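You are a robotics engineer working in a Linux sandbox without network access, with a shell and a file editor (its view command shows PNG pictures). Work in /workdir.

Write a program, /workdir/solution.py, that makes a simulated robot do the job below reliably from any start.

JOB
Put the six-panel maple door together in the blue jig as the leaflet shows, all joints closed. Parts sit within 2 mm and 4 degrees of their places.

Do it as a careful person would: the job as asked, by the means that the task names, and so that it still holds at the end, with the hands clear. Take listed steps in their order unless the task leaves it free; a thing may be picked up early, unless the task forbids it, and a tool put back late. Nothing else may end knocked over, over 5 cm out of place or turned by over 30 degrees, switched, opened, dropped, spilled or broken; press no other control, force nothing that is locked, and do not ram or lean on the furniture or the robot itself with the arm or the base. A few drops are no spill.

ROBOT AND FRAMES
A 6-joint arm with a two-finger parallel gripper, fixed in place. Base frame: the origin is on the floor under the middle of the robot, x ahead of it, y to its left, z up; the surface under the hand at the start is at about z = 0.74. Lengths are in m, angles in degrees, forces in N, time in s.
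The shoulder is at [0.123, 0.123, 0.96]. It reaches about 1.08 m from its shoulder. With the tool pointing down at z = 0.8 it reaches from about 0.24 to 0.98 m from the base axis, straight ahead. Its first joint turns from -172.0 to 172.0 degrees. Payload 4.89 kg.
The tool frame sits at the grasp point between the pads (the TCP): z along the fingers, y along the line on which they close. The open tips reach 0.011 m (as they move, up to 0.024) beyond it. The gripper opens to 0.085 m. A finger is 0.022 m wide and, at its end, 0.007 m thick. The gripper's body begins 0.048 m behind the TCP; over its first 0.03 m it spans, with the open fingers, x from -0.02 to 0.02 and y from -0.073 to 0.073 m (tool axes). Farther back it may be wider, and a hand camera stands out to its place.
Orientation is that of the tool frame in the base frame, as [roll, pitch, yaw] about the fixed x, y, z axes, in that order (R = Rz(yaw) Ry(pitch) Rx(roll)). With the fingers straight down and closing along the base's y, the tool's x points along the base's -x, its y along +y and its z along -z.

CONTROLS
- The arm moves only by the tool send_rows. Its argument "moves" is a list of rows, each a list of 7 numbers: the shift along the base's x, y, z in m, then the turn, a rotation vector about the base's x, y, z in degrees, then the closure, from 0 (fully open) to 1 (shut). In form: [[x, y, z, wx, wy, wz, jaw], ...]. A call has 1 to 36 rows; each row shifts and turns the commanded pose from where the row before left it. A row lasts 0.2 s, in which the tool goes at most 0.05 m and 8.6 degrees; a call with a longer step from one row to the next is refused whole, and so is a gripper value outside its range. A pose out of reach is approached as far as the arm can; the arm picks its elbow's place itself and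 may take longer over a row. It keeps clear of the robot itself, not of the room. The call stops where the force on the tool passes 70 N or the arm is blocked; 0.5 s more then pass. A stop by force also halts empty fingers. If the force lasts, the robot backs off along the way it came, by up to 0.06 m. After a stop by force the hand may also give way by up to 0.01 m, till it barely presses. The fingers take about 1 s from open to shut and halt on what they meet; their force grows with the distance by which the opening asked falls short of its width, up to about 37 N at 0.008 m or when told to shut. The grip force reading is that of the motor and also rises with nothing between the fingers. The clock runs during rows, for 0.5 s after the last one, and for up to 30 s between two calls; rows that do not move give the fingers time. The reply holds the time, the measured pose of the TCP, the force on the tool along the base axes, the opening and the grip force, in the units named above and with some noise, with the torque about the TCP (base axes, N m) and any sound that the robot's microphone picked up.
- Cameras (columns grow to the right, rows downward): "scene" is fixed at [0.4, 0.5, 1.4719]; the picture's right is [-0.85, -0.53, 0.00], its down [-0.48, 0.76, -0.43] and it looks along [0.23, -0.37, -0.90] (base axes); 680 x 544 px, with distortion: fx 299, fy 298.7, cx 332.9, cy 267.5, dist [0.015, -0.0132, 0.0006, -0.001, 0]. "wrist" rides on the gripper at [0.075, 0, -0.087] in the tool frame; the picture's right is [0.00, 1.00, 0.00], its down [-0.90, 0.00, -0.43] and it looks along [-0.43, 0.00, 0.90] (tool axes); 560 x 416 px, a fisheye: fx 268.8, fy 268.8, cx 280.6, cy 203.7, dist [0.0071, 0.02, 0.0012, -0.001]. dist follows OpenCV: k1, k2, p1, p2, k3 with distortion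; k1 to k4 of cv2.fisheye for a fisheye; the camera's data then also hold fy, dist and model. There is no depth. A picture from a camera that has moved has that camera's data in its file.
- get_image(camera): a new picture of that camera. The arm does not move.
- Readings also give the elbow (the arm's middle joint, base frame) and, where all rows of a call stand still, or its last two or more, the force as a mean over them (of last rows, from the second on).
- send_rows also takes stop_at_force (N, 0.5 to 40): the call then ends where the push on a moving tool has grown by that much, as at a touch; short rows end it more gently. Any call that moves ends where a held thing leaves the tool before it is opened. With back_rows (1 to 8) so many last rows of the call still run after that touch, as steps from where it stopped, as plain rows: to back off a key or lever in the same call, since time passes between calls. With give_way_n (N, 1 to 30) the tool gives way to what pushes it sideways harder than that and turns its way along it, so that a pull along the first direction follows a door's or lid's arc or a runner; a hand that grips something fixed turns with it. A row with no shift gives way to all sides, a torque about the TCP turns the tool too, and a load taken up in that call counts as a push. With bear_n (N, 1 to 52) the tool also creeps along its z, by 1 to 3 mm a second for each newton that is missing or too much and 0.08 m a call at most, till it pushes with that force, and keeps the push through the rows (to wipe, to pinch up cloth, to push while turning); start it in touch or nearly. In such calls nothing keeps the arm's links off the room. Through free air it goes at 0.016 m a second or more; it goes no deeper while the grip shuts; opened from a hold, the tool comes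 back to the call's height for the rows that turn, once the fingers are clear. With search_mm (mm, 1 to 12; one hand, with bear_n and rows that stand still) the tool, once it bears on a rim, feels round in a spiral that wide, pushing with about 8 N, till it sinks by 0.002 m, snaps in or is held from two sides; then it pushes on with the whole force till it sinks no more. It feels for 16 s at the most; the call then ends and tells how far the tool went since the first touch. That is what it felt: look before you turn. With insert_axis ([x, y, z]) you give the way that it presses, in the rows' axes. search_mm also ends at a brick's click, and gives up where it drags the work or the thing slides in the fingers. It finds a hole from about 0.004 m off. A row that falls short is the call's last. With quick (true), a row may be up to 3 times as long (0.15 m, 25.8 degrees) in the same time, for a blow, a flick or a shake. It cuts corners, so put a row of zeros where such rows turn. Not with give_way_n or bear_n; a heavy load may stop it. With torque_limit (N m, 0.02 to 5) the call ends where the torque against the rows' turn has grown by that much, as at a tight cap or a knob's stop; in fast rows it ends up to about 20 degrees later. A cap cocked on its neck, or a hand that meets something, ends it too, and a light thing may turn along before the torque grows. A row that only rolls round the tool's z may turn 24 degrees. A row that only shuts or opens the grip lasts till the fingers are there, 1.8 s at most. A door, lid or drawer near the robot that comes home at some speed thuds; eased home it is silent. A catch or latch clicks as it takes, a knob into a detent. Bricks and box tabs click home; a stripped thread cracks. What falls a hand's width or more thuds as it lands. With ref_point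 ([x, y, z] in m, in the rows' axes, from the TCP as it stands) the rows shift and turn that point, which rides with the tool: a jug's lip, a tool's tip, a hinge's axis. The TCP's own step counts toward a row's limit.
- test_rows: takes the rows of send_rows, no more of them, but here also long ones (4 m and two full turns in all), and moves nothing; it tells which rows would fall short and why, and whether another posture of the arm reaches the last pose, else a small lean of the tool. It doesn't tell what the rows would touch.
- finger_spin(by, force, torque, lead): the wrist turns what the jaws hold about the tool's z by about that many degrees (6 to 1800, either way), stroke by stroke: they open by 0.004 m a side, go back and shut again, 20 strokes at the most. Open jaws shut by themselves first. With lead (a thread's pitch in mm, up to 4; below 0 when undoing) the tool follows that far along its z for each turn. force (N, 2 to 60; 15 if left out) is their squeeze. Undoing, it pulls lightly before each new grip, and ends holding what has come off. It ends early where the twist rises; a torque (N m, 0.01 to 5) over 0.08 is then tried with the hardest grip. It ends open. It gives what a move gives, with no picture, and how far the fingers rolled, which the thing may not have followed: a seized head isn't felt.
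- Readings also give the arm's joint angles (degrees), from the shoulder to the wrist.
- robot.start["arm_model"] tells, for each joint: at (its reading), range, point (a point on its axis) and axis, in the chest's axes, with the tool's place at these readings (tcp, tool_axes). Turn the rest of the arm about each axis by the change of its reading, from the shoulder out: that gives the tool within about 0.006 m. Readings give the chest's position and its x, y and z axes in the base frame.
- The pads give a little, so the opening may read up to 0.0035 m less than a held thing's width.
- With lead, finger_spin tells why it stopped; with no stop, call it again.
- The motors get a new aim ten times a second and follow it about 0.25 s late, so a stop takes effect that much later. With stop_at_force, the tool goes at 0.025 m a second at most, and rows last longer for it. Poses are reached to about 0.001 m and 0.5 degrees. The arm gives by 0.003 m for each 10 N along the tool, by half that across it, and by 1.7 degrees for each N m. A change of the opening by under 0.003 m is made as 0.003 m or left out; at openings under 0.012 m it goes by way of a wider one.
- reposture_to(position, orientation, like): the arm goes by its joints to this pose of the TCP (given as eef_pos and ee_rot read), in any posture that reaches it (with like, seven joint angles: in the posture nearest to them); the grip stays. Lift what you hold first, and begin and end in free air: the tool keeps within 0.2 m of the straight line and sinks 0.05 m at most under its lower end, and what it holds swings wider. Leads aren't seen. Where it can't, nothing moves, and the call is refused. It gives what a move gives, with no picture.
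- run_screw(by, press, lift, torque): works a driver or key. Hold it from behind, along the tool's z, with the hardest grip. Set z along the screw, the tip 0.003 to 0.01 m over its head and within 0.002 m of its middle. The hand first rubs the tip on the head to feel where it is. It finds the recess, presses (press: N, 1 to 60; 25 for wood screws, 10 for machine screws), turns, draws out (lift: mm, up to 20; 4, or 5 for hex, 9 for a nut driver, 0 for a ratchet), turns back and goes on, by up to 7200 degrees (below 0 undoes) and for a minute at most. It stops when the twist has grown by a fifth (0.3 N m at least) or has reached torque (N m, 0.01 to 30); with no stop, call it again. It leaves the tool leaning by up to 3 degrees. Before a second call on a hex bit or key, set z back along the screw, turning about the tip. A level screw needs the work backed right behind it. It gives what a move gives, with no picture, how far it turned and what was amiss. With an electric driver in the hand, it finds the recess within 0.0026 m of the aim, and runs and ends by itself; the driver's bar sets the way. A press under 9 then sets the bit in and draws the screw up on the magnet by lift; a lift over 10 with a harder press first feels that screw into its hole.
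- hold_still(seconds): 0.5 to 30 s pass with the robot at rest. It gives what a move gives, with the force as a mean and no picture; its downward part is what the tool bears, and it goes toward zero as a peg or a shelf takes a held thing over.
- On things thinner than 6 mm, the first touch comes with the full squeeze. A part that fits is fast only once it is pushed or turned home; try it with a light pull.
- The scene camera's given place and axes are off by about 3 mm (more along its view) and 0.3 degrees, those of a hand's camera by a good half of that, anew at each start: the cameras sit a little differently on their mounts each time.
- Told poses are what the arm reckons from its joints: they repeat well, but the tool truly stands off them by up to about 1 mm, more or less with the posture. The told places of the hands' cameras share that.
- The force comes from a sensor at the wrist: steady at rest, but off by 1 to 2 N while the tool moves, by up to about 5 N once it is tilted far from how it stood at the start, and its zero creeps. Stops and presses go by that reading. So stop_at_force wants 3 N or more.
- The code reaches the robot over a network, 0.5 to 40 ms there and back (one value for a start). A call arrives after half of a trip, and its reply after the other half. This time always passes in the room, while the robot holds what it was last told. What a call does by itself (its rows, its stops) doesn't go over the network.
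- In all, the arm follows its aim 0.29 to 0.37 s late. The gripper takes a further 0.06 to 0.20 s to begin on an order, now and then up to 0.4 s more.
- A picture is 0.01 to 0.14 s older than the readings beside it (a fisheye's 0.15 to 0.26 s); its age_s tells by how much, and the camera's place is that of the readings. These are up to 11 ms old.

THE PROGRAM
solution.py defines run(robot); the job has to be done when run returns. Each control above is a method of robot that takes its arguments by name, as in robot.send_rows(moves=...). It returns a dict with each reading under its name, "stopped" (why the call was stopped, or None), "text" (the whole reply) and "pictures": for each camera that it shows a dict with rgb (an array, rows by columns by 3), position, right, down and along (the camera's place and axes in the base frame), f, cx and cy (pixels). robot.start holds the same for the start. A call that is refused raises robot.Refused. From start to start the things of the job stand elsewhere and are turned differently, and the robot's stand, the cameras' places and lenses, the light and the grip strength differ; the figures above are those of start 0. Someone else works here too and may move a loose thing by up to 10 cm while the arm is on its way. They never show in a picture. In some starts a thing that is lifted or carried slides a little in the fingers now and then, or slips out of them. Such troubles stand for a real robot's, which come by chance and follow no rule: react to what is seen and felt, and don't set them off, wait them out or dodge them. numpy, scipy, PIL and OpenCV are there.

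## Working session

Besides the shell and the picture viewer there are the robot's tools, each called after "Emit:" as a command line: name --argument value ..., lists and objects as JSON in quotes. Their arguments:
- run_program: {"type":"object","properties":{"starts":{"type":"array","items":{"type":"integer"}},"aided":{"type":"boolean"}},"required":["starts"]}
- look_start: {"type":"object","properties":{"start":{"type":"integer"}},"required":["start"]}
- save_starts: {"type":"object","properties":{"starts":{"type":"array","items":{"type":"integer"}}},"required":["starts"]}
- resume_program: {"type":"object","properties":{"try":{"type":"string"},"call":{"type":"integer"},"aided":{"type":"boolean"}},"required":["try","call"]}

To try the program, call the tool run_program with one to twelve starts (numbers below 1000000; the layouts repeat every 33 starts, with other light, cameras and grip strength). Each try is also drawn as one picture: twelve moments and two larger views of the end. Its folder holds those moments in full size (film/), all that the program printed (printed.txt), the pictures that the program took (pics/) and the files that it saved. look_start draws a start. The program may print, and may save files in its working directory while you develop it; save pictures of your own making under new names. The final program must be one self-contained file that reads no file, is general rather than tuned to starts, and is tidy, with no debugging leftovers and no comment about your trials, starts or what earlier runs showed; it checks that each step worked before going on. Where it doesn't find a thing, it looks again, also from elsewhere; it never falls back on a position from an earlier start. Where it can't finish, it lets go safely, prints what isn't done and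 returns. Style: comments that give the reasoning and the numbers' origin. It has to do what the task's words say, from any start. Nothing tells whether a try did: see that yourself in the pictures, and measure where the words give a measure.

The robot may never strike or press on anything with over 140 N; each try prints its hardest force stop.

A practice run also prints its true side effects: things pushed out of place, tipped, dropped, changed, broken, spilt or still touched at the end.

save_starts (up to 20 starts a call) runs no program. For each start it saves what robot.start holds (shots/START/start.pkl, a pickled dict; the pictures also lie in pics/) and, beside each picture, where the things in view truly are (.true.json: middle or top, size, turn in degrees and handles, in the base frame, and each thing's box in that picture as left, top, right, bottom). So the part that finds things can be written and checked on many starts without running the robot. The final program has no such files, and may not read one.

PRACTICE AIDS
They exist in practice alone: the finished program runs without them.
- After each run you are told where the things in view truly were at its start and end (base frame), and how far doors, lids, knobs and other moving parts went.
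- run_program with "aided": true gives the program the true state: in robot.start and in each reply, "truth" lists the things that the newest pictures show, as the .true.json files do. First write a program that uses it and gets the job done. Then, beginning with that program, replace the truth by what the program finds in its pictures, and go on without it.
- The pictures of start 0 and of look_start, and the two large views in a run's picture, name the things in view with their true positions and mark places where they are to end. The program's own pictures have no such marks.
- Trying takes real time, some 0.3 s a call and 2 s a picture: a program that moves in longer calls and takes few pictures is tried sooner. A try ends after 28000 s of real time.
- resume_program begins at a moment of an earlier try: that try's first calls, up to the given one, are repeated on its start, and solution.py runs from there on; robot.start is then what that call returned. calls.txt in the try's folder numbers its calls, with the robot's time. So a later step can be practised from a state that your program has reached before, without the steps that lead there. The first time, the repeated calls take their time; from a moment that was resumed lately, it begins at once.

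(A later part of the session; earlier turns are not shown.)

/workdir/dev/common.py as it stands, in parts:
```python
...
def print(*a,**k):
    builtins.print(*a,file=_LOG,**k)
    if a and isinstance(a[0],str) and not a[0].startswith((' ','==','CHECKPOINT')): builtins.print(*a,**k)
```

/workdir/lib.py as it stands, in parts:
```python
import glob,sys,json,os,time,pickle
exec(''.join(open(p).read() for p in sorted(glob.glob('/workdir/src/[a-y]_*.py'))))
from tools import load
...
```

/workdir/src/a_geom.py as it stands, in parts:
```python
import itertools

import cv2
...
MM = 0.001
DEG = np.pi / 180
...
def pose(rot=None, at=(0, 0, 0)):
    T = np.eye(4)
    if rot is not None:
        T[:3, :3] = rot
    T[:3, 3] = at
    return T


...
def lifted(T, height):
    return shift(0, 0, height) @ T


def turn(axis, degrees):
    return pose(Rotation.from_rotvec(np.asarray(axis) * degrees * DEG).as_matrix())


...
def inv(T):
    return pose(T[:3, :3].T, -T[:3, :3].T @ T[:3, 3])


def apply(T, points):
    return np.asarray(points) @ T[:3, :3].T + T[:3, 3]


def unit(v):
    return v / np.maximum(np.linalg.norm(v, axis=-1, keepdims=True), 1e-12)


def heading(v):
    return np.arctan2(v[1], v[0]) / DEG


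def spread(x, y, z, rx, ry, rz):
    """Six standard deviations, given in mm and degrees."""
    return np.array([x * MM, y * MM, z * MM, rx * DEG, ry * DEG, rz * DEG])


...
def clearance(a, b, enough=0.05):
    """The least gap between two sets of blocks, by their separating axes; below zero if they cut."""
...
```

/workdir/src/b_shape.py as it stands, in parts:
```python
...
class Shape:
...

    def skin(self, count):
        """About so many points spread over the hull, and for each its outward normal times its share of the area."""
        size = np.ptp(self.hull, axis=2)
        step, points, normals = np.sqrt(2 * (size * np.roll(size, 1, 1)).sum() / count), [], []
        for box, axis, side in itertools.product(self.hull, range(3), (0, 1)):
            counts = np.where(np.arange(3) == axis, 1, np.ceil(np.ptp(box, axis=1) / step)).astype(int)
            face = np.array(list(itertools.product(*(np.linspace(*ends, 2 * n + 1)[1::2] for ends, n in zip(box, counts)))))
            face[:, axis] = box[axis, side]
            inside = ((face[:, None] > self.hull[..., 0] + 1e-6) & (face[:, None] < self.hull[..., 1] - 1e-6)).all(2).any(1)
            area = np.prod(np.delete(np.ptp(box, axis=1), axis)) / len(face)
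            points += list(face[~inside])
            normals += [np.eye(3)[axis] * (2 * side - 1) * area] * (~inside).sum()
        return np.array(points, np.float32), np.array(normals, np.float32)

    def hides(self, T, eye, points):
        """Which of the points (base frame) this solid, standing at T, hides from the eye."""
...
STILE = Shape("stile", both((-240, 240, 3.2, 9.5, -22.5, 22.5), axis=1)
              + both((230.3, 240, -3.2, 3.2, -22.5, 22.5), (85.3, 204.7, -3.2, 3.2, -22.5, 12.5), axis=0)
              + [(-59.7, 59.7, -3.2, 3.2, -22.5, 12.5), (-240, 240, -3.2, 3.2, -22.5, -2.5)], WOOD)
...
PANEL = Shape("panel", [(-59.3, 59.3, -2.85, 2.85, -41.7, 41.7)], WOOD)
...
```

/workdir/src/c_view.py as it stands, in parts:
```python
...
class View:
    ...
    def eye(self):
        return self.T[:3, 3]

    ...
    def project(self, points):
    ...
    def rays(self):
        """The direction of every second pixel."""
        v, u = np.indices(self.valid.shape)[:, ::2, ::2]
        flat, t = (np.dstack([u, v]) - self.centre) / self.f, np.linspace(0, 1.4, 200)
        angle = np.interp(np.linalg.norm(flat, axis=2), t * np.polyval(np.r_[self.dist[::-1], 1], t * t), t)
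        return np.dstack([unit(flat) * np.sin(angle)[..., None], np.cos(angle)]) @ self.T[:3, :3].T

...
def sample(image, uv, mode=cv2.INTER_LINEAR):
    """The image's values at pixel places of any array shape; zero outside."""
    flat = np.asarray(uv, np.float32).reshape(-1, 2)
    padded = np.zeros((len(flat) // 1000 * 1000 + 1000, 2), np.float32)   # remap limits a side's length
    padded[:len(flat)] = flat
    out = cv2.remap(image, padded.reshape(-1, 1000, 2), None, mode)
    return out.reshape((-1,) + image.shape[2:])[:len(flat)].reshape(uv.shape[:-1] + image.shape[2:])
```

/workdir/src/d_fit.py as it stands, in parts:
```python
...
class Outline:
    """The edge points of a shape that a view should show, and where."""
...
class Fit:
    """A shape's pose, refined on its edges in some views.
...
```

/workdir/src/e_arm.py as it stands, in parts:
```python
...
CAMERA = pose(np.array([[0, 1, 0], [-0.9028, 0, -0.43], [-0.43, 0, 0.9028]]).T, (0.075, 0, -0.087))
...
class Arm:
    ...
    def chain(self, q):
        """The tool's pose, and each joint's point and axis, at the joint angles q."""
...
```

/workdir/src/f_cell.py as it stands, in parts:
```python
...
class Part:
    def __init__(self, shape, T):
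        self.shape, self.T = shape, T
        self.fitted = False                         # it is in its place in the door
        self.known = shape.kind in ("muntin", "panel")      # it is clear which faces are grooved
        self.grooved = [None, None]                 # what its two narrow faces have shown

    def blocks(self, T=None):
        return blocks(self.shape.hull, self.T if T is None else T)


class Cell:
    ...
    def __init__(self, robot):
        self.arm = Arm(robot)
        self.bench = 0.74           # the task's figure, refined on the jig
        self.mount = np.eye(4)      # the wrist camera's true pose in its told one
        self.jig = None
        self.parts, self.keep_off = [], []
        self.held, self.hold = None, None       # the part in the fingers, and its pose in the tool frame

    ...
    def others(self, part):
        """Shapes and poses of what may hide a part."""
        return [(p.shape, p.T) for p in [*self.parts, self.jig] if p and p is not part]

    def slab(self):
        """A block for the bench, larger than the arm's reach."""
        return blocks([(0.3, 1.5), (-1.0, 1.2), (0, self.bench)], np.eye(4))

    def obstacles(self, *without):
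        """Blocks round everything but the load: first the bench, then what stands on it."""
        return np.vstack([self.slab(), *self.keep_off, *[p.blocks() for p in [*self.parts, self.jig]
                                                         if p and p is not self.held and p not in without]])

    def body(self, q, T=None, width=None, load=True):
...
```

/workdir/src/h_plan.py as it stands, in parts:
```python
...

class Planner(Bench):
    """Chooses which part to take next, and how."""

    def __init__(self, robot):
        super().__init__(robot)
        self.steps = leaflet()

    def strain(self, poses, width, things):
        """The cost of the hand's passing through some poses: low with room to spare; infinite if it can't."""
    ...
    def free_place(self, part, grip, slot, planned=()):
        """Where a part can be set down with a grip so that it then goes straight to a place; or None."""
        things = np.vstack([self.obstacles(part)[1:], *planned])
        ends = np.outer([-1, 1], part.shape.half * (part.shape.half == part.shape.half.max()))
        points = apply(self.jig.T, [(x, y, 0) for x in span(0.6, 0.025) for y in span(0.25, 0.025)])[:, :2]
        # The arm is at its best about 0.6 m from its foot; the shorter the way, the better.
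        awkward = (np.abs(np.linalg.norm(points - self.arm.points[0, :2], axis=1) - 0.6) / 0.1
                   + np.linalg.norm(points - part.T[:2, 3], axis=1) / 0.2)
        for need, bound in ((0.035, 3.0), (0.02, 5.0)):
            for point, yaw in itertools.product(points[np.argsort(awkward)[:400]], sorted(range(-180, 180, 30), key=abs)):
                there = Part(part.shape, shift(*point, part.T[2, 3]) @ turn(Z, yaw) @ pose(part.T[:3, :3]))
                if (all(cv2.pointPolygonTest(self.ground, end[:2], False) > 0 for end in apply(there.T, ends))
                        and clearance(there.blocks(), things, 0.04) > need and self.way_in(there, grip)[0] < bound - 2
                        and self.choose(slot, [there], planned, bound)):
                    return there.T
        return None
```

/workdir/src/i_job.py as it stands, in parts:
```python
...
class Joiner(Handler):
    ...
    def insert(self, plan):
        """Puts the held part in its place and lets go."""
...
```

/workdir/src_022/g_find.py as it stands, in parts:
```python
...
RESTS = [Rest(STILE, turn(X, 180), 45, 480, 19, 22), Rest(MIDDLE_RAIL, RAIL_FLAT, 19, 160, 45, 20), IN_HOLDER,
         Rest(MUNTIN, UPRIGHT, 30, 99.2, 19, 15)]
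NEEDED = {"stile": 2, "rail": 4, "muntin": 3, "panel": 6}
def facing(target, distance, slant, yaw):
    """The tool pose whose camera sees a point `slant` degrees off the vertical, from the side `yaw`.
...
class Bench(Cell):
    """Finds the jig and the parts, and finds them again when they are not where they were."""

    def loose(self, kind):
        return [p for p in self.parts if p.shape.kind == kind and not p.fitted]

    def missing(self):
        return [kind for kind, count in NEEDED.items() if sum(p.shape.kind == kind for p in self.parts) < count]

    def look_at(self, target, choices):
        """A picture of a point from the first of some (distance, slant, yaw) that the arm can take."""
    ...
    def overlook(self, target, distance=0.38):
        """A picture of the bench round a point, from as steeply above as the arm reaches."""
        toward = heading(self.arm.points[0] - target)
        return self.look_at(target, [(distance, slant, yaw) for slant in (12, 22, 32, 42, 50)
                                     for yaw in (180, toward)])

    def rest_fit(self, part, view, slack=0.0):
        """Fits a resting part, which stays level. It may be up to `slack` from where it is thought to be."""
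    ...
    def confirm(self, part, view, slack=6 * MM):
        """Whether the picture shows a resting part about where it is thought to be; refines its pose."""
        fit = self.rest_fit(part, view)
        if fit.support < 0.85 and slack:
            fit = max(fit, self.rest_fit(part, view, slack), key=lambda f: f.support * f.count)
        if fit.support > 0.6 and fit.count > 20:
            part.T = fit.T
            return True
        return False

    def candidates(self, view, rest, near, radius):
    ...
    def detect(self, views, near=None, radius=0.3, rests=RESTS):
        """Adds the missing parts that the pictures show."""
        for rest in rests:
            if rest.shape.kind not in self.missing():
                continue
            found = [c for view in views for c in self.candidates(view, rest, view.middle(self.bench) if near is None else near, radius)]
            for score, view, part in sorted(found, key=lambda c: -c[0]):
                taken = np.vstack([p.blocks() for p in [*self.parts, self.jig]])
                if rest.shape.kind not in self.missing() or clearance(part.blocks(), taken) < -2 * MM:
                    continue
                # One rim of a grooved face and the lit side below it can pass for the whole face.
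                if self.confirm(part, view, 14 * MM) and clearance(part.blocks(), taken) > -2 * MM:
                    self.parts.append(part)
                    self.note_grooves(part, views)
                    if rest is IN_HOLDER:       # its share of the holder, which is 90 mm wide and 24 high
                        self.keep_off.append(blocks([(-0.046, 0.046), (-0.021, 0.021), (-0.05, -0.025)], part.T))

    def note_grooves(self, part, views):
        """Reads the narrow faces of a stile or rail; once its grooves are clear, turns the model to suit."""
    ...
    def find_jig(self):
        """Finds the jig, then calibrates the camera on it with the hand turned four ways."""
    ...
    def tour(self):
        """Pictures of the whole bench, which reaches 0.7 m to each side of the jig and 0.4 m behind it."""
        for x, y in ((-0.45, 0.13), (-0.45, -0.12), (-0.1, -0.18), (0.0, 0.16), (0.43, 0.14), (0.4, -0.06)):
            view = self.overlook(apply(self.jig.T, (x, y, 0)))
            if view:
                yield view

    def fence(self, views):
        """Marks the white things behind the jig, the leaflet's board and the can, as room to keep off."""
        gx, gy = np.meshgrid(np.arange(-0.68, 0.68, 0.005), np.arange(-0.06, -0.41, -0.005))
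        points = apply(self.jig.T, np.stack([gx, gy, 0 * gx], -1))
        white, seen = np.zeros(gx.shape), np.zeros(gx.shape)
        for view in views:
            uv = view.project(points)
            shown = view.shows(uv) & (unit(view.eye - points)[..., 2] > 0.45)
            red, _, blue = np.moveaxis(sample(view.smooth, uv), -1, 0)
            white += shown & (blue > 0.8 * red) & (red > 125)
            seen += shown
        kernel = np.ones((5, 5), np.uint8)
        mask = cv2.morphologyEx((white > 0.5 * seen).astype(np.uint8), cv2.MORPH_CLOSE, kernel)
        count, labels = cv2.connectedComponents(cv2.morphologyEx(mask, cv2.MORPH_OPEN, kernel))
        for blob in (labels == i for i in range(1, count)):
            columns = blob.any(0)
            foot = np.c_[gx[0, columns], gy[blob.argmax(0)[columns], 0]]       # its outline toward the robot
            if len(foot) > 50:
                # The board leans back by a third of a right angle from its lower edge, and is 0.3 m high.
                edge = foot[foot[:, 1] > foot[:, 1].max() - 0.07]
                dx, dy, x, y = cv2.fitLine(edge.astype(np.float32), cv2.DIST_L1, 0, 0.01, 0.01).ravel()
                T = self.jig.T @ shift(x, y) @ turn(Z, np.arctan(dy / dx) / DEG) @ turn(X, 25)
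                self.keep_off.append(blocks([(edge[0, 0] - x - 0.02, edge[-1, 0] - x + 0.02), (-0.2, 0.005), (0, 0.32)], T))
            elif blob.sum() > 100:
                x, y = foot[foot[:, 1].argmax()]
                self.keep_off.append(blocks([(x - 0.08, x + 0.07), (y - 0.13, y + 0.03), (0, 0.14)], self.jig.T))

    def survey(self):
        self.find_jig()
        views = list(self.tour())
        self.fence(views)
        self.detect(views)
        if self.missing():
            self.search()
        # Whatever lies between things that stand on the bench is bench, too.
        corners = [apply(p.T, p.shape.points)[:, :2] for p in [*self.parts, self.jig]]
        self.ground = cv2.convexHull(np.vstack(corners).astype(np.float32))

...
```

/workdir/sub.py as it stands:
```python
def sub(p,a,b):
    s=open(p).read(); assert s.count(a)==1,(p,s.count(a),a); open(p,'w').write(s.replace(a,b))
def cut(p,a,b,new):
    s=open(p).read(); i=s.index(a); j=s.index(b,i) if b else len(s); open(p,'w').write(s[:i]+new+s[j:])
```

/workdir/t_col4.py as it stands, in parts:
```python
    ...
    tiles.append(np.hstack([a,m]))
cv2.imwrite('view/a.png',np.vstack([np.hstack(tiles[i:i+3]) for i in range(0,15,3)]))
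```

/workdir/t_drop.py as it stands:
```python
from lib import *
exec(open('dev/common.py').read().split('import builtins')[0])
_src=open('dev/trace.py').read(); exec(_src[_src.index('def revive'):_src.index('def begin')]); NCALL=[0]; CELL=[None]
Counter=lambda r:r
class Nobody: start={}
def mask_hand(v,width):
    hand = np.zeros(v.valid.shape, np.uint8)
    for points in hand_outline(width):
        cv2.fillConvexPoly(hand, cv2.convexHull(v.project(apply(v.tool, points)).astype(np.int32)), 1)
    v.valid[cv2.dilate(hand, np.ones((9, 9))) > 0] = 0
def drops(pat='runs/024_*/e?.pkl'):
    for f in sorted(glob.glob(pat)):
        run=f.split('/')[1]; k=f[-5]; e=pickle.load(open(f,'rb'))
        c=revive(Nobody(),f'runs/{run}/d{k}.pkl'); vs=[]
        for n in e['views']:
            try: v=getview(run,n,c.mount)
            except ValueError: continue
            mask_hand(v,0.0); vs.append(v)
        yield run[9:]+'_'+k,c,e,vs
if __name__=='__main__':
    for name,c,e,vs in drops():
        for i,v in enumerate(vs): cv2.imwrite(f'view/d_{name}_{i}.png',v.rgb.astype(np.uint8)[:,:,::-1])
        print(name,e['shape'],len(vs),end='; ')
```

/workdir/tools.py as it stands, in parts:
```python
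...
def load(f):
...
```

```bash
cd /workdir && cat > src/d_silhouette.py <<'E'


# ---------------------------------------------------------------- finding a part that may lie in any way

def cast(solids, eye, rays):
    """How far each ray goes before it meets one of some blocks."""
    nearest = np.full(rays.shape[:-1], np.inf)
    for block in itertools.chain(*solids):
        axes, way = block[6:].reshape(3, 3), block[:3] - eye
        cone = rays @ unit(way) > np.sqrt(max(1 - block[3:6] @ block[3:6] / (way @ way), 0)) - 1e-3
        ends = (axes @ way + [[[-1]], [[1]]] * block[3:6]) / (rays[cone] @ axes.T + 1e-12)
        enter, leave = ends.min(0).max(1), ends.max(0).min(1)
        nearest[cone] = np.minimum(nearest[cone], np.where((0 < enter) & (enter < leave), enter, np.inf))
    return nearest


class Backdrop:
    """A picture, at half size, set against what a cell knows.

    `wood` is 1 where it shows wood that no known part accounts for, -1 where it shows bare bench
    or jig, and 0 where it can't tell. `depth` is the distance to the known things.
    """

    def __init__(self, view, cell):
        self.view, self.rays = view, view.rays()
        plane = (cell.bench - view.eye[2]) / np.minimum(self.rays[..., 2], -0.2)
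        # The bench reaches some way past the outermost things on it.
        on_bench = (cell.outside(view.eye + self.rays * plane[..., None]) < 0.12) & (self.rays[..., 2] < -0.2)
        groups = ([cell.jig.blocks()], [p.blocks() for p in cell.parts if p.shape is not PANEL],
                  [p.blocks() for p in cell.parts if p.shape is PANEL], cell.white)
        layers = [np.where(on_bench, plane, 9.0), *(cast(group, view.eye, self.rays) for group in groups)]
        self.depth, front = np.min(layers, 0).astype(np.float32), np.argmin(layers, 0)
        seen = (view.valid[::2, ::2] > 0) & (self.depth < 9)
        # Each less a rim, for the blur and for errors in the known poses.
        bare, frame, panel = (seen & (cv2.erode(mask.astype(np.uint8), np.ones((3, 3))) > 0)
                              for mask in (front < 2, front == 2, front == 3))
        # Colour as brightness, red over blue, and green over both, in logarithms from the bench's own.
        colour = np.log(cv2.GaussianBlur(view.rgb, (0, 0), 1.2)[::2, ::2] + 2) @ [[0, 1, -0.5], [1, 0, 1], [0, -1, -0.5]]
        colour -= np.median(colour[bare & (front == 0)], 0) if (bare & (front == 0)).any() else 0
        # Weights fitted to pictures in many lights: wood is greener than the bench, a panel redder than the frame.
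        wood, red = np.tanh(colour @ [1.25, 0.75, 75] - 1.5), np.tanh(colour @ [2.4, 20, -55] + 0.3)
        self.wood = (wood * bare).astype(np.float32)
        self.over_frame = (0.4 * np.minimum(wood, red) * frame).astype(np.float32)
        self.over_panel = (0.4 * np.minimum(wood, -red) * panel).astype(np.float32)

    def blobs(self, least):
        """For each patch of stray wood over some area, the largest first: the points that it hides."""
        mask = cv2.morphologyEx((self.wood > 0.5).astype(np.uint8), cv2.MORPH_OPEN, np.ones((2, 2)))
        count, labels = cv2.connectedComponents(mask)
        areas = np.bincount(labels.ravel(), (mask * (2 * self.depth / self.view.f[0]) ** 2).ravel())
        return [self.view.eye + self.rays[labels == i] * self.depth[labels == i, None]
                for i in np.argsort(-areas) if areas[i] > least]

    def evidence(self, shape, points):
        """What the picture says for or against a shape's wood at some points."""
        uv = self.view.project(points) / 2
        shown = np.linalg.norm(points - self.view.eye, axis=-1) < sample(self.depth, uv, cv2.INTER_NEAREST) + 2 * MM
        return sample(self.wood + (self.over_frame if shape is PANEL else self.over_panel), uv) * shown

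    def cover(self, shape, rot, at):
        """For many poses of a shape: the stray wood that it covers, less the bare background (solid angle)."""
        points, normals = (v @ rot.transpose(0, 2, 1) for v in shape.skin)
        points = points + at[:, None]
        to_eye = self.view.eye - points
        angle = np.maximum((normals * to_eye).sum(-1), 0) / np.maximum(np.linalg.norm(to_eye, axis=-1), 0.1) ** 3
        # Blur makes wood look larger than it is, so bare background weighs more.
        evidence = self.evidence(shape, points)
        return (np.where(evidence > 0.5, evidence, 2 * evidence - 0.5 * np.abs(np.sign(evidence)) * (evidence > 0) * evidence * 2) * angle).sum(1)


def silhouette_poses(backdrops, shape, seeds, bench, rng):
    """Poses of a shape near some points that best cover the stray wood in some pictures.

    Many guesses each take random steps, which get shorter, and the worst drop out.
    """
    def scored(rot, at):
        at[:, 2] = np.maximum(at[:, 2], bench + (np.abs(rot[:, 2]) @ shape.hull[:, :, 1].T).max(1))
        return np.concatenate([sum(backdrop.cover(shape, rot[i:i + 600], at[i:i + 600]) for backdrop in backdrops)
                               for i in range(0, len(at), 600)])
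    # Half of the guesses lie squarely on a face, as most things do.
    square = Rotation.from_euler("yxz", np.c_[np.full(3000, 90 * (shape.kind == "rail")), rng.integers(0, 2, 3000) * 90,
                                              rng.uniform(0, 180, 3000)], degrees=True)
    rot = Rotation.from_quat(np.vstack([square.as_quat(), rng.normal(size=(3000, 4))])).as_matrix()
    at = rng.choice(seeds, len(rot)) + np.einsum("nij,nj->ni", rot, rng.normal(size=(len(rot), 3)) * shape.half / 3)
    best = np.argsort(-scored(rot, at))[:150]
    lever = np.maximum(np.roll(shape.half, 1), np.roll(shape.half, 2))
    for reach in np.geomspace(0.014, 0.001, 22):
        tries = 1800 // len(best)
        rot, at = rot[best.repeat(tries)], at[best.repeat(tries)]
        steps = rng.normal(size=(len(at), 6)) * reach * (rng.random((len(at), 6)) < 0.5)
        steps[::tries] = 0
        at += np.einsum("nij,nj->ni", rot, steps[:, :3])
        rot = rot @ Rotation.from_rotvec(steps[:, 3:] / lever).as_matrix()
        score = scored(rot, at).reshape(-1, tries)
        best = (score.argmax(1) + tries * np.arange(len(score)))[np.argsort(-score.max(1))[:max(10, int(len(score) * 0.85))]]
    return [pose(rot[i], at[i]) for i in best]
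E
python3 - <<'E'
import sys; sys.path.insert(0,'/workdir')
from sub import *
p='/workdir/src/d_silhouette.py'
cut(p,"        # Blur makes wood look larger","\n\ndef silhouette_poses","        return (self.evidence(shape, points) * angle).sum(1)\n")
p='/workdir/src/b_shape.py'
sub(p,"""    def skin(self, count):
        \"\"\"About so many points spread over the hull, and for each its outward normal times its share of the area.\"\"\"""","""    @functools.cached_property
    def skin(self):
        \"\"\"Points spread over the hull, and for each its outward normal times its share of the area.\"\"\"""")
sub(p,".sum() / count)",".sum() / 160)")
sub(p,"np.array(points, np.float32), np.array(normals, np.float32)","np.array(points), np.array(normals)")
sub('/workdir/src/a_geom.py',"import itertools\n","import functools\nimport itertools\n")
p='/workdir/src/f_cell.py'
sub(p,"""    def __init__(self, shape, T):
        self.shape, self.T = shape, T
""","""    def __init__(self, shape, T, level=True):
        self.shape, self.T = shape, T
        self.level = level                          # it rests squarely on the bench or in the holder
""")
sub(p,"""        self.parts, self.keep_off = [], []
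""","""        self.parts = []
        self.white, self.holder = [], []        # blocks round the leaflet and the can, and round the panel holder
        self.ground = None                      # corners of a region that is sure to be bench
""")
sub(p,"""        return np.vstack([self.slab(), *self.keep_off, *[p.blocks() for p in [*self.parts, self.jig]
                                                         if p and p is not self.held and p not in without]])
""","""        parts = [p.blocks() for p in [*self.parts, self.jig] if p and p is not self.held and p not in without]
        return np.vstack([self.slab(), *self.white, *self.holder, *parts])

    def outside(self, points):
        \"\"\"How far points lie outside the region that is sure to be bench; below zero inside it.\"\"\"
        outward = unit((np.roll(self.ground, -1, 0) - self.ground)[:, ::-1] * [1, -1])
        return (points[..., :2] @ outward.T - (self.ground * outward).sum(1)).max(-1)
""")
p='/workdir/src/g_find.py'
sub(p,"self.keep_off.append(blocks([(-0.046","self.holder.append(blocks([(-0.046")
sub(p,"self.keep_off.append(blocks([(edge","self.white.append(blocks([(edge")
sub(p,"self.keep_off.append(blocks([(x - 0.08","self.white.append(blocks([(x - 0.08")
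sub(p,'''    """Finds the jig and the parts, and finds them again when they are not where they were."""''','''    """Finds the jig, and the parts as they are laid out."""''')
sub(p,'''        fit = self.rest_fit(part, view)
        if fit.support < 0.85 and slack:
            fit = max(fit, self.rest_fit(part, view, slack), key=lambda f: f.support * f.count)
        if fit.support > 0.6 and fit.count > 20:
            part.T = fit.T
            return True
        return False
''','''        if part.level:
            fit = self.rest_fit(part, view)
            if fit.support < 0.85 and slack:
                fit = max(fit, self.rest_fit(part, view, slack), key=lambda f: f.support * f.count)
            # Less proof is needed for a part that is known already: a short edge may be hard to see.
            there = fit.support > 0.6 or (part in self.parts and fit.support > 0.4 and fit.score > 0.55)
        else:
            fit = Fit([view], part.shape, part.T, spread(0.4, 0.4, 0.4, 0.4, 0.4, 0.4), self.others(part), sides=True)
            there = fit.score > 0.35
        if there and fit.count > 20:
            part.T = fit.T
            return True
        return False
''')
cut(p,"\n    def survey(self):",None,"")
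p='/workdir/src/h_plan.py'
sub(p,"class Planner(Bench):","class Planner(Scout):")
sub(p,"all(cv2.pointPolygonTest(self.ground, end[:2], False) > 0 for end in apply(there.T, ends))","self.outside(apply(there.T, ends)).max() < 0")
E
cat > src/g_strays.py <<'E'


class Scout(Bench):
    """Keeps track of the parts, and finds those that have been moved or have fallen, however they lie."""

    def survey(self):
        self.parts, self.white, self.holder = [], [], []
        self.find_jig()
        views = list(self.tour())
        self.fence(views)
        self.detect(views)
        # Whatever lies between things that stand on the bench is bench, too.
        corners = [apply(p.T, p.shape.points)[:, :2] for p in [*self.parts, self.jig]]
        self.ground = cv2.convexHull(np.vstack(corners).astype(np.float32))[:, 0].astype(float)

    def review(self, view):
        """Refines the loose parts that a picture shows well, and forgets those that aren't there."""
        for part in [p for p in self.parts if not p.fitted]:
            whole = len(Outline(view, part.shape, part.T).uv)
            shown = len(Outline(view, part.shape, part.T, self.others(part), within=0.48).uv)
            if shown > max(40, 0.7 * whole) and not self.confirm(part, view):
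                self.parts.remove(part)

    def laid_down(self, shape, T):
        """The pose squarely on the bench that is nearest to a given one."""
        axis = np.abs(T[2, :3]).argmax()
        up = T[:3, axis] * np.sign(T[2, axis])
        tilt = turn(unit(np.cross(up, Z)), np.arccos(min(up[2], 1)) / DEG)
        return pose((tilt @ T)[:3, :3], (*T[:2, 3], self.bench + shape.half[axis]))

    def locate(self, views, spots):
        """The missing part that accounts for the stray wood in front of some points, or None."""
        rng, backdrops = np.random.default_rng(0), [Backdrop(view, self) for view in views]
        solids = np.vstack([self.slab(), *[blocks(p.shape.boxes, p.T) for p in [*self.parts, self.jig]]])
        points = rng.choice(spots, 20000)
        points += unit(views[0].eye - points) * rng.uniform(0, 0.4, (len(points), 1)) ** 2
        found = []
        for shape in [rest.shape for rest in RESTS if rest.shape.kind in self.missing()]:
            evidence = np.array([backdrop.evidence(shape, points) for backdrop in backdrops])
            seeds = points[np.argsort(-np.minimum(evidence, 3 * evidence).sum(0))[:1000]]
            starts = []
            for T in silhouette_poses(backdrops, shape, seeds, self.bench, rng):
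                # Blur makes wood look larger than it is, and so nearer.
                for start in (T, lifted(T, -4 * MM), self.laid_down(shape, T)):
                    if all(np.abs(apply(start, shape.points) - apply(other, shape.points)).max() > 2 * MM for other in starts):
                        starts.append(start)
            for T in starts:
                for _ in range(2):
                    fit = Fit(views, shape, T, spread(3, 3, 3, 4, 3, 3), self.others(None), sides=True, reach=4.0)
                    T = fit.T
                # It can neither cut into things nor float.
                rests = (clearance(blocks(shape.boxes, T), solids) > -3 * MM
                         and clearance(blocks(shape.hull, T), self.obstacles()) < 4 * MM)
                cover = sum(backdrop.cover(shape, T[None, :3, :3], T[None, :3, 3])[0] for backdrop in backdrops)
                if rests and fit.score > 0.42 and fit.count > 60 and cover > 0:
                    found.append((np.sqrt(cover) * (fit.score - 0.3), Part(shape, T, level=False)))
        if not found:
            return None
        part = max(found, key=lambda option: option[0])[1]
        square = self.laid_down(part.shape, part.T)
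        if np.abs(apply(square, part.shape.points) - apply(part.T, part.shape.points)).max() < 2.5 * MM:
            part.T, part.level = square, True
        return part

    def circle(self, target, distance):
        """Up to four pictures of a point, from sides that are well apart and from which nothing hides it."""
        toward, taken = heading(self.arm.points[0] - target), []
        for turned in (0, 60, 120, -60, -120, 180, 90, -90, 30, -30, 150, -150):
            choices = [(way, slant, toward + turned) for slant in (35, 25, 45, 15) for way in (distance, distance + 0.08)]
            choices = [choice for choice in choices if not any(
                shape.hides(T, (facing(target, *choice) @ CAMERA)[:3, 3], target[None])[0] for shape, T in self.others(None))]
            if len(taken) < 4 and all(abs((turned - other + 180) % 360 - 180) > 45 for other in taken):
                view = self.look_at(target, choices)
                if view:
                    taken.append(turned)
                    yield view

    def hunt(self, view, tried):
        """Takes a closer look at the stray wood in a picture. `tried` holds the places looked at in vain."""
        while self.missing():
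            blobs = [blob for blob in Backdrop(view, self).blobs(3e-4)      # a quarter of a muntin's top
                     if all(np.linalg.norm(blob.mean(0) - place) > 0.04 for place in tried)]
            if not blobs:
                return
            middle = blobs[0].mean(0)
            target = middle + unit(view.eye - middle) * 0.025
            views = [view, *self.circle(target, 0.36 if "stile" in self.missing() else 0.26)]
            for close in views[1:]:
                self.review(close)
            part = self.locate(views, blobs[0])
            if part:
                self.parts.append(part)
                self.note_grooves(part, views)
            else:
                tried.append(middle)

    def search(self, near=None):
        """Looks for the missing parts: round a point, then on the whole bench, then behind the door."""
        first = [] if near is None else [self.overlook(np.r_[near[:2], self.bench], 0.34)]
        behind = (view for x in (-0.15, 0.15) for view in self.circle(apply(self.jig.T, (x, -0.07, 0.02)), 0.34))
        tried = []
        for view in itertools.chain(first, self.tour(), behind):
            if view:
                self.review(view)
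                if len(self.parts) < sum(NEEDED.values()) - 2:      # too many to tell apart by their outlines
                    self.detect([view])
                self.hunt(view, tried)
            if not self.missing():
                return
E
cat > t_stray.py <<'E'
from t_drop import *
S={s.name:s for s in list(globals().values()) if isinstance(s,Shape)}
def upgrade(c):
    c.white=[k for k in c.keep_off if k[0,5]>0.06 and k[0,3]>0.05]; c.holder=[k for k in c.keep_off if abs(k[0,3]-0.046)<1e-6]; c.ground=c.ground[:,0].astype(float)
    for p in c.parts+[c.jig]: p.level=True
def wire(im,v,shape,T,col):
    for box in shape.hull:
        cs=np.array(list(itertools.product(*box)))
        for i,j in itertools.combinations(range(8),2):
            if (cs[i]!=cs[j]).sum()==1:
                uv=v.project(apply(T,np.linspace(cs[i],cs[j],8))); cv2.polylines(im,[np.round(uv*16).astype(np.int32)],False,col,1,cv2.LINE_AA,4)
def crop(v,shape,T,items,size=230):
    im=np.clip(v.rgb[:,:,::-1]*1.15,0,255).astype(np.uint8).copy()
    for X_,col in items: wire(im,v,shape,X_,col)
    u=v.project(T[:3,3]); h=110 if shape is not STILE else 200
    im=cv2.copyMakeBorder(im,300,300,300,300,0); u=np.clip(u,0,[560,416]).astype(int)+300
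    return cv2.resize(im[u[1]-h:u[1]+h,u[0]-h:u[0]+h],(size,size),interpolation=cv2.INTER_AREA)
if __name__=='__main__':
  tiles=[]; prev={}; states={}
  for name,c,e,vs in drops():
    if name=='33_2' or (len(sys.argv)>1 and name[:2] not in sys.argv[1:]): continue
    upgrade(c); old=prev.setdefault(name[:2],[]); c.parts+=old
    t0=time.time(); shape=S[e['shape']]; true=np.array(e['new'][0]['centre']) if e['new'] else None
    for v in vs: c.review(v)
    if name[:2]=='33' and name!='33_1': c.missing=lambda:[shape.kind]
    blobs=Backdrop(vs[0],c).blobs(3e-4)
    if true is not None: blobs.sort(key=lambda b:np.linalg.norm(b-true,axis=1).min()>0.08)
    part=c.locate(vs,blobs[0]) if blobs else None
    print(name,shape.name,len(vs),c.missing(),'blobs',[len(b) for b in blobs],f'{time.time()-t0:.0f}s',end=' ')
    if part is None: print('NONE',true if true is None else np.round(apply(inv(c.jig.T),true)*1e3)); continue
    f=Fit(vs,part.shape,part.T,spread(.1,.1,.1,.1,.1,.1),c.others(None),sides=True)
    print(part.shape.kind,'err',np.round((part.T[:3,3]-true)*1e3,1) if true is not None else '',f'sup {f.support:.2f} sc {f.score:.2f} n {f.count} up',np.round(part.T[2,:3],2),e['new'][0]['tilt'] if e['new'] else '','level' if part.level else '')
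    old.append(part); states[name]=(part.shape.name,part.T,part.level)
    t=np.hstack([crop(v,part.shape,part.T,[(part.T,(0,255,0))],155) for v in (vs*3)[:3]]); cv2.putText(t,name,(3,12),0,0.45,(255,255,255)); tiles.append(t)
  while len(tiles)%4: tiles.append(0*tiles[0])
  cv2.imwrite('view/a.png',np.vstack([np.hstack(tiles[i:i+4]) for i in range(0,len(tiles),4)]))
  if len(sys.argv)==1: pickle.dump(states,open('view/states.pkl','wb'))
E
time python3 t_stray.py
```

```text
33_1 middle rail 3 ['rail'] blobs [1548, 1059] 7s rail err [-0.6 -0.  -0.9] sup 0.79 sc 0.72 n 725 up [-0.01  0.98 -0.2 ] 79 
33_4 muntin 3 ['muntin'] blobs [277, 731, 204] 5s muntin err [-0.1 -0.1 -0.4] sup 0.79 sc 0.80 n 443 up [0. 0. 1.] 0 level
33_5 muntin 3 ['muntin'] blobs [277, 706, 477, 277] 7s muntin err [-1.  -0.3 -0.7] sup 0.49 sc 0.43 n 292 up [-0.   -0.36  0.93] 0 
33_6 muntin 3 ['muntin'] blobs [390, 196] 5s muntin err [-0.3 -1.2 -0.4] sup 0.89 sc 0.80 n 540 up [-0.  0. -1.] 0 level
35_0 panel 1 ['panel'] blobs [1312] 3s panel err  sup 0.78 sc 0.68 n 108 up [ 0.  1. -0.]  level
35_1 panel 1 ['panel'] blobs [544, 78] 2s panel err  sup 0.80 sc 0.77 n 117 up [ 0.02 -0.03  1.  ]  
35_2 panel 1 ['panel'] blobs [833] 2s NONE None
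35_3 muntin 1 ['muntin', 'panel'] blobs [1054] 5s panel err  sup 0.67 sc 0.54 n 72 up [-0.01  0.71  0.7 ]  
36_0 muntin 1 ['muntin'] blobs [591, 36, 28] 3s muntin err  sup 1.00 sc 0.97 n 86 up [ 0.  1. -0.]  level
38_0 panel 3 ['panel'] blobs [211, 692] 8s NONE [-363.  225.   50.]
38_1 panel 3 ['panel'] blobs [870, 294, 204] 6s NONE [-344.   68.   50.]
38_2 panel 3 ['panel'] blobs [324, 623, 158] 8s NONE [-360.  188.   50.]
38_3 muntin 3 ['muntin', 'panel'] blobs [562, 503, 58] 10s muntin err [ 0.9 -1.2  0.9] sup 0.71 sc 0.63 n 402 up [ 0. -1.  0.] 90 level
38_4 muntin 3 ['muntin', 'panel'] blobs [993, 133] 12s NONE [-249.   63.   15.]
39_0 end rail 3 ['rail'] blobs [1105] 6s rail err [ 267.4 -654.2   37.6] sup 0.40 sc 0.50 n 167 up [-0.38  0.89 -0.24] 90 
39_1 middle rail 3 ['rail'] blobs [1017, 47] 6s rail err [-159.3 -176.3   24.6] sup 0.76 sc 0.71 n 454 up [-0.98  0.16 -0.12] 90 
40_0 panel 3 ['panel'] blobs [122, 63] 6s panel err [-0.2 -0.3 -0.9] sup 0.80 sc 0.75 n 223 up [-0.39 -0.    0.92] 23 
40_1 panel 3 ['panel'] blobs [548, 257] 5s panel err [ 0.3 -0.2 -1.1] sup 0.62 sc 0.74 n 312 up [ 0.   -0.03  1.  ] 0 
40_2 panel 3 ['panel'] blobs [205, 50] 7s NONE [-430.   62.   65.]
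40_3 muntin 1 ['muntin', 'panel'] blobs [509, 114, 31, 29] 4s muntin err  sup 0.42 sc 0.49 n 73 up [ 0.03  0.15 -0.99]  
40_4 muntin 1 ['muntin', 'panel'] blobs [377, 79, 28] 5s panel err  sup 0.66 sc 0.50 n 81 up [0.86 0.38 0.34]  
40_5 muntin 1 ['muntin', 'panel'] blobs [526, 251, 404, 100, 44] 5s NONE None
43_0 panel 1 ['panel'] blobs [1261, 129] 3s panel err  sup 0.74 sc 0.77 n 107 up [-0.02  1.   -0.03]  
43_1 panel 1 ['panel'] blobs [470, 230] 2s panel err  sup 0.78 sc 0.77 n 117 up [ 0.    0.03 -1.  ]  
43_2 panel 1 ['panel'] blobs [1003] 3s panel err  sup 1.00 sc 0.92 n 122 up [-0.08  1.   -0.01]  
43_3 muntin 1 ['muntin'] blobs [549] 2s muntin err  sup 1.00 sc 0.87 n 129 up [-0. -1.  0.]  level
43_4 muntin 1 ['muntin'] blobs [410] 2s NONE None
43_5 muntin 1 ['muntin'] blobs [467, 302, 469] 2s NONE None
45_0 muntin 3 ['muntin'] blobs [528] 5s muntin err [ 0.5 -1.1  0.4] sup 0.79 sc 0.69 n 496 up [ 0.  1. -0.] 90 level
45_1 muntin 3 ['muntin'] blobs [561] 4s muntin err [-0.5 -0.5  0.4] sup 0.78 sc 0.70 n 449 up [ 0.  1. -0.] 90 level
45_2 muntin 3 ['muntin'] blobs [565] 5s muntin err [-220.8  107.9    0.4] sup 0.88 sc 0.76 n 254 up [-0.  1. -0.] 90 level
45_3 panel 3 ['panel'] blobs [146] 7s panel err [-0.4 -0.5 -0.2] sup 0.89 sc 0.84 n 352 up [-1. -0. -0.] 90 
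45_4 panel 3 ['panel'] blobs [621] 7s panel err [ 0.3 -1.4 -0.9] sup 0.64 sc 0.64 n 298 up [-0.01  0.02  1.  ] 3 
45_5 panel 1 ['panel'] blobs [208, 223] 2s panel err [151.7 289.4 808.8] sup 0.47 sc 0.66 n 80 up [-0.74 -0.12  0.66] 90 
45_6 stile 3 ['stile', 'muntin'] blobs [1438] 14s stile err [-2.5 -3.8  2.6] sup 0.42 sc 0.43 n 473 up [-0.02  0.94  0.34] 119 
47_0 panel 3 ['panel'] blobs [932, 149, 35] 5s panel err [0.  0.3 0.2] sup 0.42 sc 0.64 n 359 up [0. 1. 0.] 90 level
47_1 panel 3 ['panel'] blobs [500, 289] 6s panel err [-0.5  0.3 -0.7] sup 0.83 sc 0.73 n 333 up [0. 0. 1.] 0 
47_2 panel 3 ['panel'] blobs [1940, 279] 6s panel err [ 0.2 -0.   0.2] sup 0.78 sc 0.73 n 311 up [ 0.4  -0.48  0.78] 39 
47_3 muntin 3 ['muntin'] blobs [566] 4s muntin err [-0.2 -0.2  0.9] sup 0.62 sc 0.60 n 442 up [-0. -1. -0.] 90 level
47_4 muntin 3 ['muntin'] blobs [331] 5s muntin err [ 0.4 -0.  -0.6] sup 0.67 sc 0.71 n 486 up [-0.01 -0.01  1.  ] 0 
48_0 panel 3 ['panel'] blobs [36] 6s panel err [ 0.1 -0.5  0.3] sup 0.78 sc 0.73 n 363 up [0.25 0.01 0.97] 166 
48_1 panel 3 ['panel'] blobs [965] 6s panel err [-0.1 -0.9 -0.4] sup 0.61 sc 0.60 n 287 up [ 0.93 -0.37  0.  ] 90 
48_2 panel 3 ['panel'] blobs [932, 147] 6s panel err [-0.2 -0.5 -0.4] sup 0.88 sc 0.83 n 378 up [-0.02 -0.47  0.88] 28 
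48_3 muntin 3 ['muntin'] blobs [322] 5s muntin err [-0.4 -0.7 -0.1] sup 0.73 sc 0.76 n 525 up [0. 0. 1.] 0 level
48_4 muntin 3 ['muntin'] blobs [449, 183, 98] 4s muntin err [-0.7 -0.8 -0.1] sup 0.75 sc 0.73 n 523 up [0. 0. 1.] 0 level
48_5 muntin 3 ['muntin'] blobs [408, 526] 4s muntin err [-0.3 -1.1 -0.1] sup 0.66 sc 0.74 n 517 up [ 0. -0. -1.] 0 level
49_0 muntin 3 ['muntin'] blobs [567, 311] 4s muntin err [-0.6  0.4  0.8] sup 0.70 sc 0.65 n 486 up [0. 1. 0.] 90 level
49_1 muntin 3 ['muntin'] blobs [492, 130] 6s muntin err [-0.4  1.  -0.2] sup 0.69 sc 0.76 n 523 up [-0.    0.01 -1.  ] 0 
49_2 muntin 1 ['muntin'] blobs [103] 2s NONE None
49_3 panel 1 ['muntin', 'panel'] blobs [1546, 14, 380, 16] 5s NONE None
real	4m21.797s
user	4m11.275s
sys	0m10.447s
```

```bash
cd /workdir && cat > t_one.py <<'E'
from t_stray import *
states=pickle.load(open('view/states.pkl','rb')); tiles=[]
for name,c,e,vs in drops():
    if name not in sys.argv[1:]: continue
    upgrade(c); c.parts+=[Part(S[s],T,l) for k,(s,T,l) in states.items() if k[:2]==name[:2] and k<name]
    for v in vs: c.review(v)
    shape=S[e['shape']]; true=np.array(e['new'][0]['centre']); bs=[Backdrop(v,c) for v in vs]
    blobs=bs[0].blobs(3e-4); blobs.sort(key=lambda b:np.linalg.norm(b-true,axis=1).min()>0.08)
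    rng=np.random.default_rng(0); points = rng.choice(blobs[0], 20000); points += unit(vs[0].eye - points) * rng.uniform(0, 0.4, (len(points), 1)) ** 2
    evidence = np.array([b.evidence(shape, points) for b in bs]); seeds = points[np.argsort(-np.minimum(evidence, 3 * evidence).sum(0))[:1000]]
    Ts=silhouette_poses(bs,shape,seeds,c.bench,rng); print(name,c.missing(),e['new'][0]['tilt'],'seeds',np.round((seeds.mean(0)-true)*1e3))
    solids = np.vstack([c.slab(), *[blocks(p.shape.boxes, p.T) for p in [*c.parts, c.jig]]])
    for T in Ts[::3]:
        f=Fit(vs,shape,T,spread(3,3,3,4,3,3),c.others(None),sides=True,reach=4.0); f=Fit(vs,shape,f.T,spread(3,3,3,4,3,3),c.others(None),sides=True,reach=4.0)
        print('  ',np.round((T[:3,3]-true)*1e3),np.round(T[2,:3],2),np.round((f.T[:3,3]-true)*1e3),np.round(f.T[2,:3],2),f'{f.score:.2f} {f.count} cover',sum(b.cover(shape,f.T[None,:3,:3],f.T[None,:3,3])[0] for b in bs).round(3),clearance(blocks(shape.boxes,f.T),solids).round(4))
    row=[]
    for b in bs:
        im=np.clip(b.view.rgb[:,:,::-1]*1.15,0,255).astype(np.uint8).copy(); wire(im,b.view,shape,Ts[0],(0,255,0)); cv2.circle(im,tuple(b.view.project(true).astype(int).tolist()),3,(0,0,255),-1)
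        m=cv2.resize(((b.wood+(b.over_frame if shape is PANEL else b.over_panel)+1)*127).astype(np.uint8),None,fx=2,fy=2,interpolation=0)
        row+=[im[:300,130:430],np.dstack([m]*3)[:300,130:430]]
    tiles.append(np.hstack(row))
cv2.imwrite('view/a.png',np.vstack(tiles))
E
python3 t_one.py 38_0 38_2 40_2 45_6
```

```text
38_0 ['panel'] 0 seeds [ 235. -315.  -40.]
   [ 248. -323.   -5.] [-0.1  -0.4   0.91] [ 249. -325.   -6.] [-0.09 -0.38  0.92] 0.31 95 cover 0.013 -0.0013
   [ 246. -318.   -1.] [0.13 0.27 0.95] [ 245. -320.   -2.] [0.16 0.33 0.93] 0.30 98 cover 0.013 -0.0014
   [ 238. -322.   -4.] [0.08 0.34 0.94] [ 237. -324.   -5.] [0.13 0.36 0.92] 0.35 101 cover 0.013 -0.0028
   [ 233. -315.    2.] [0.17 0.3  0.94] [ 232. -319.   -1.] [0.21 0.3  0.93] 0.35 101 cover 0.013 -0.0039
38_2 ['panel'] 4 seeds [ 32. -89.  -9.]
   [  8. -39. 100.] [ 0.92 -0.37 -0.11] [  6. -39. 102.] [ 0.93 -0.36 -0.11] 0.20 94 cover 0.067 0.0124
   [ -1. -19. 140.] [-0.71 -0.29 -0.64] [ -3. -20. 141.] [-0.71 -0.27 -0.65] 0.17 54 cover 0.063 0.0293
   [ 23. -30.  67.] [-0.83 -0.07  0.55] [ 23. -31.  69.] [-0.86 -0.06  0.51] 0.15 73 cover 0.056 -0.0152
   [  6. -23. 108.] [ 0.03 -0.28  0.96] [  6. -25. 108.] [ 0.02 -0.28  0.96] 0.19 86 cover 0.054 0.025
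40_2 ['panel'] 15 seeds [ 223. -253.  -62.]
   [  99. -224.  -17.] [-0.13  0.43  0.89] [ 101. -227.  -22.] [-0.18  0.42  0.89] 0.25 115 cover 0.015 -0.0058
   [ 135. -270.  -31.] [0.08 0.75 0.66] [ 138. -274.  -36.] [0.01 0.69 0.72] 0.35 78 cover 0.011 -0.0027
   [ 200. -230.  -25.] [-0.03  0.45  0.89] [ 205. -230.  -26.] [-0.03  0.42  0.91] 0.32 133 cover 0.006 -0.0016
   [ 226. -266.  -26.] [0.02 0.52 0.85] [ 228. -266.  -29.] [0.01 0.45 0.89] 0.27 103 cover 0.005 -0.0027
45_6 ['stile', 'muntin'] 119 seeds [73.  0. -6.]
   [ -7. -15.  20.] [0.05 0.95 0.32] [-2. -5.  2.] [-0.02  0.94  0.33] 0.46 499 cover 0.378 -0.0007
   [  16. -123.   18.] [0.07 0.9  0.43] [  19. -117.    8.] [0.02 0.89 0.46] 0.42 450 cover 0.312 0.0028
   [-64. 143.  66.] [ 0.18 -0.17 -0.97] [-63. 142.  67.] [ 0.19 -0.17 -0.97] 0.21 185 cover 0.275 0.0173
   [  37. -201.   10.] [0.04 0.88 0.47] [  39. -205.    3.] [0.02 0.88 0.47] 0.36 388 cover 0.214 -0.0016
```

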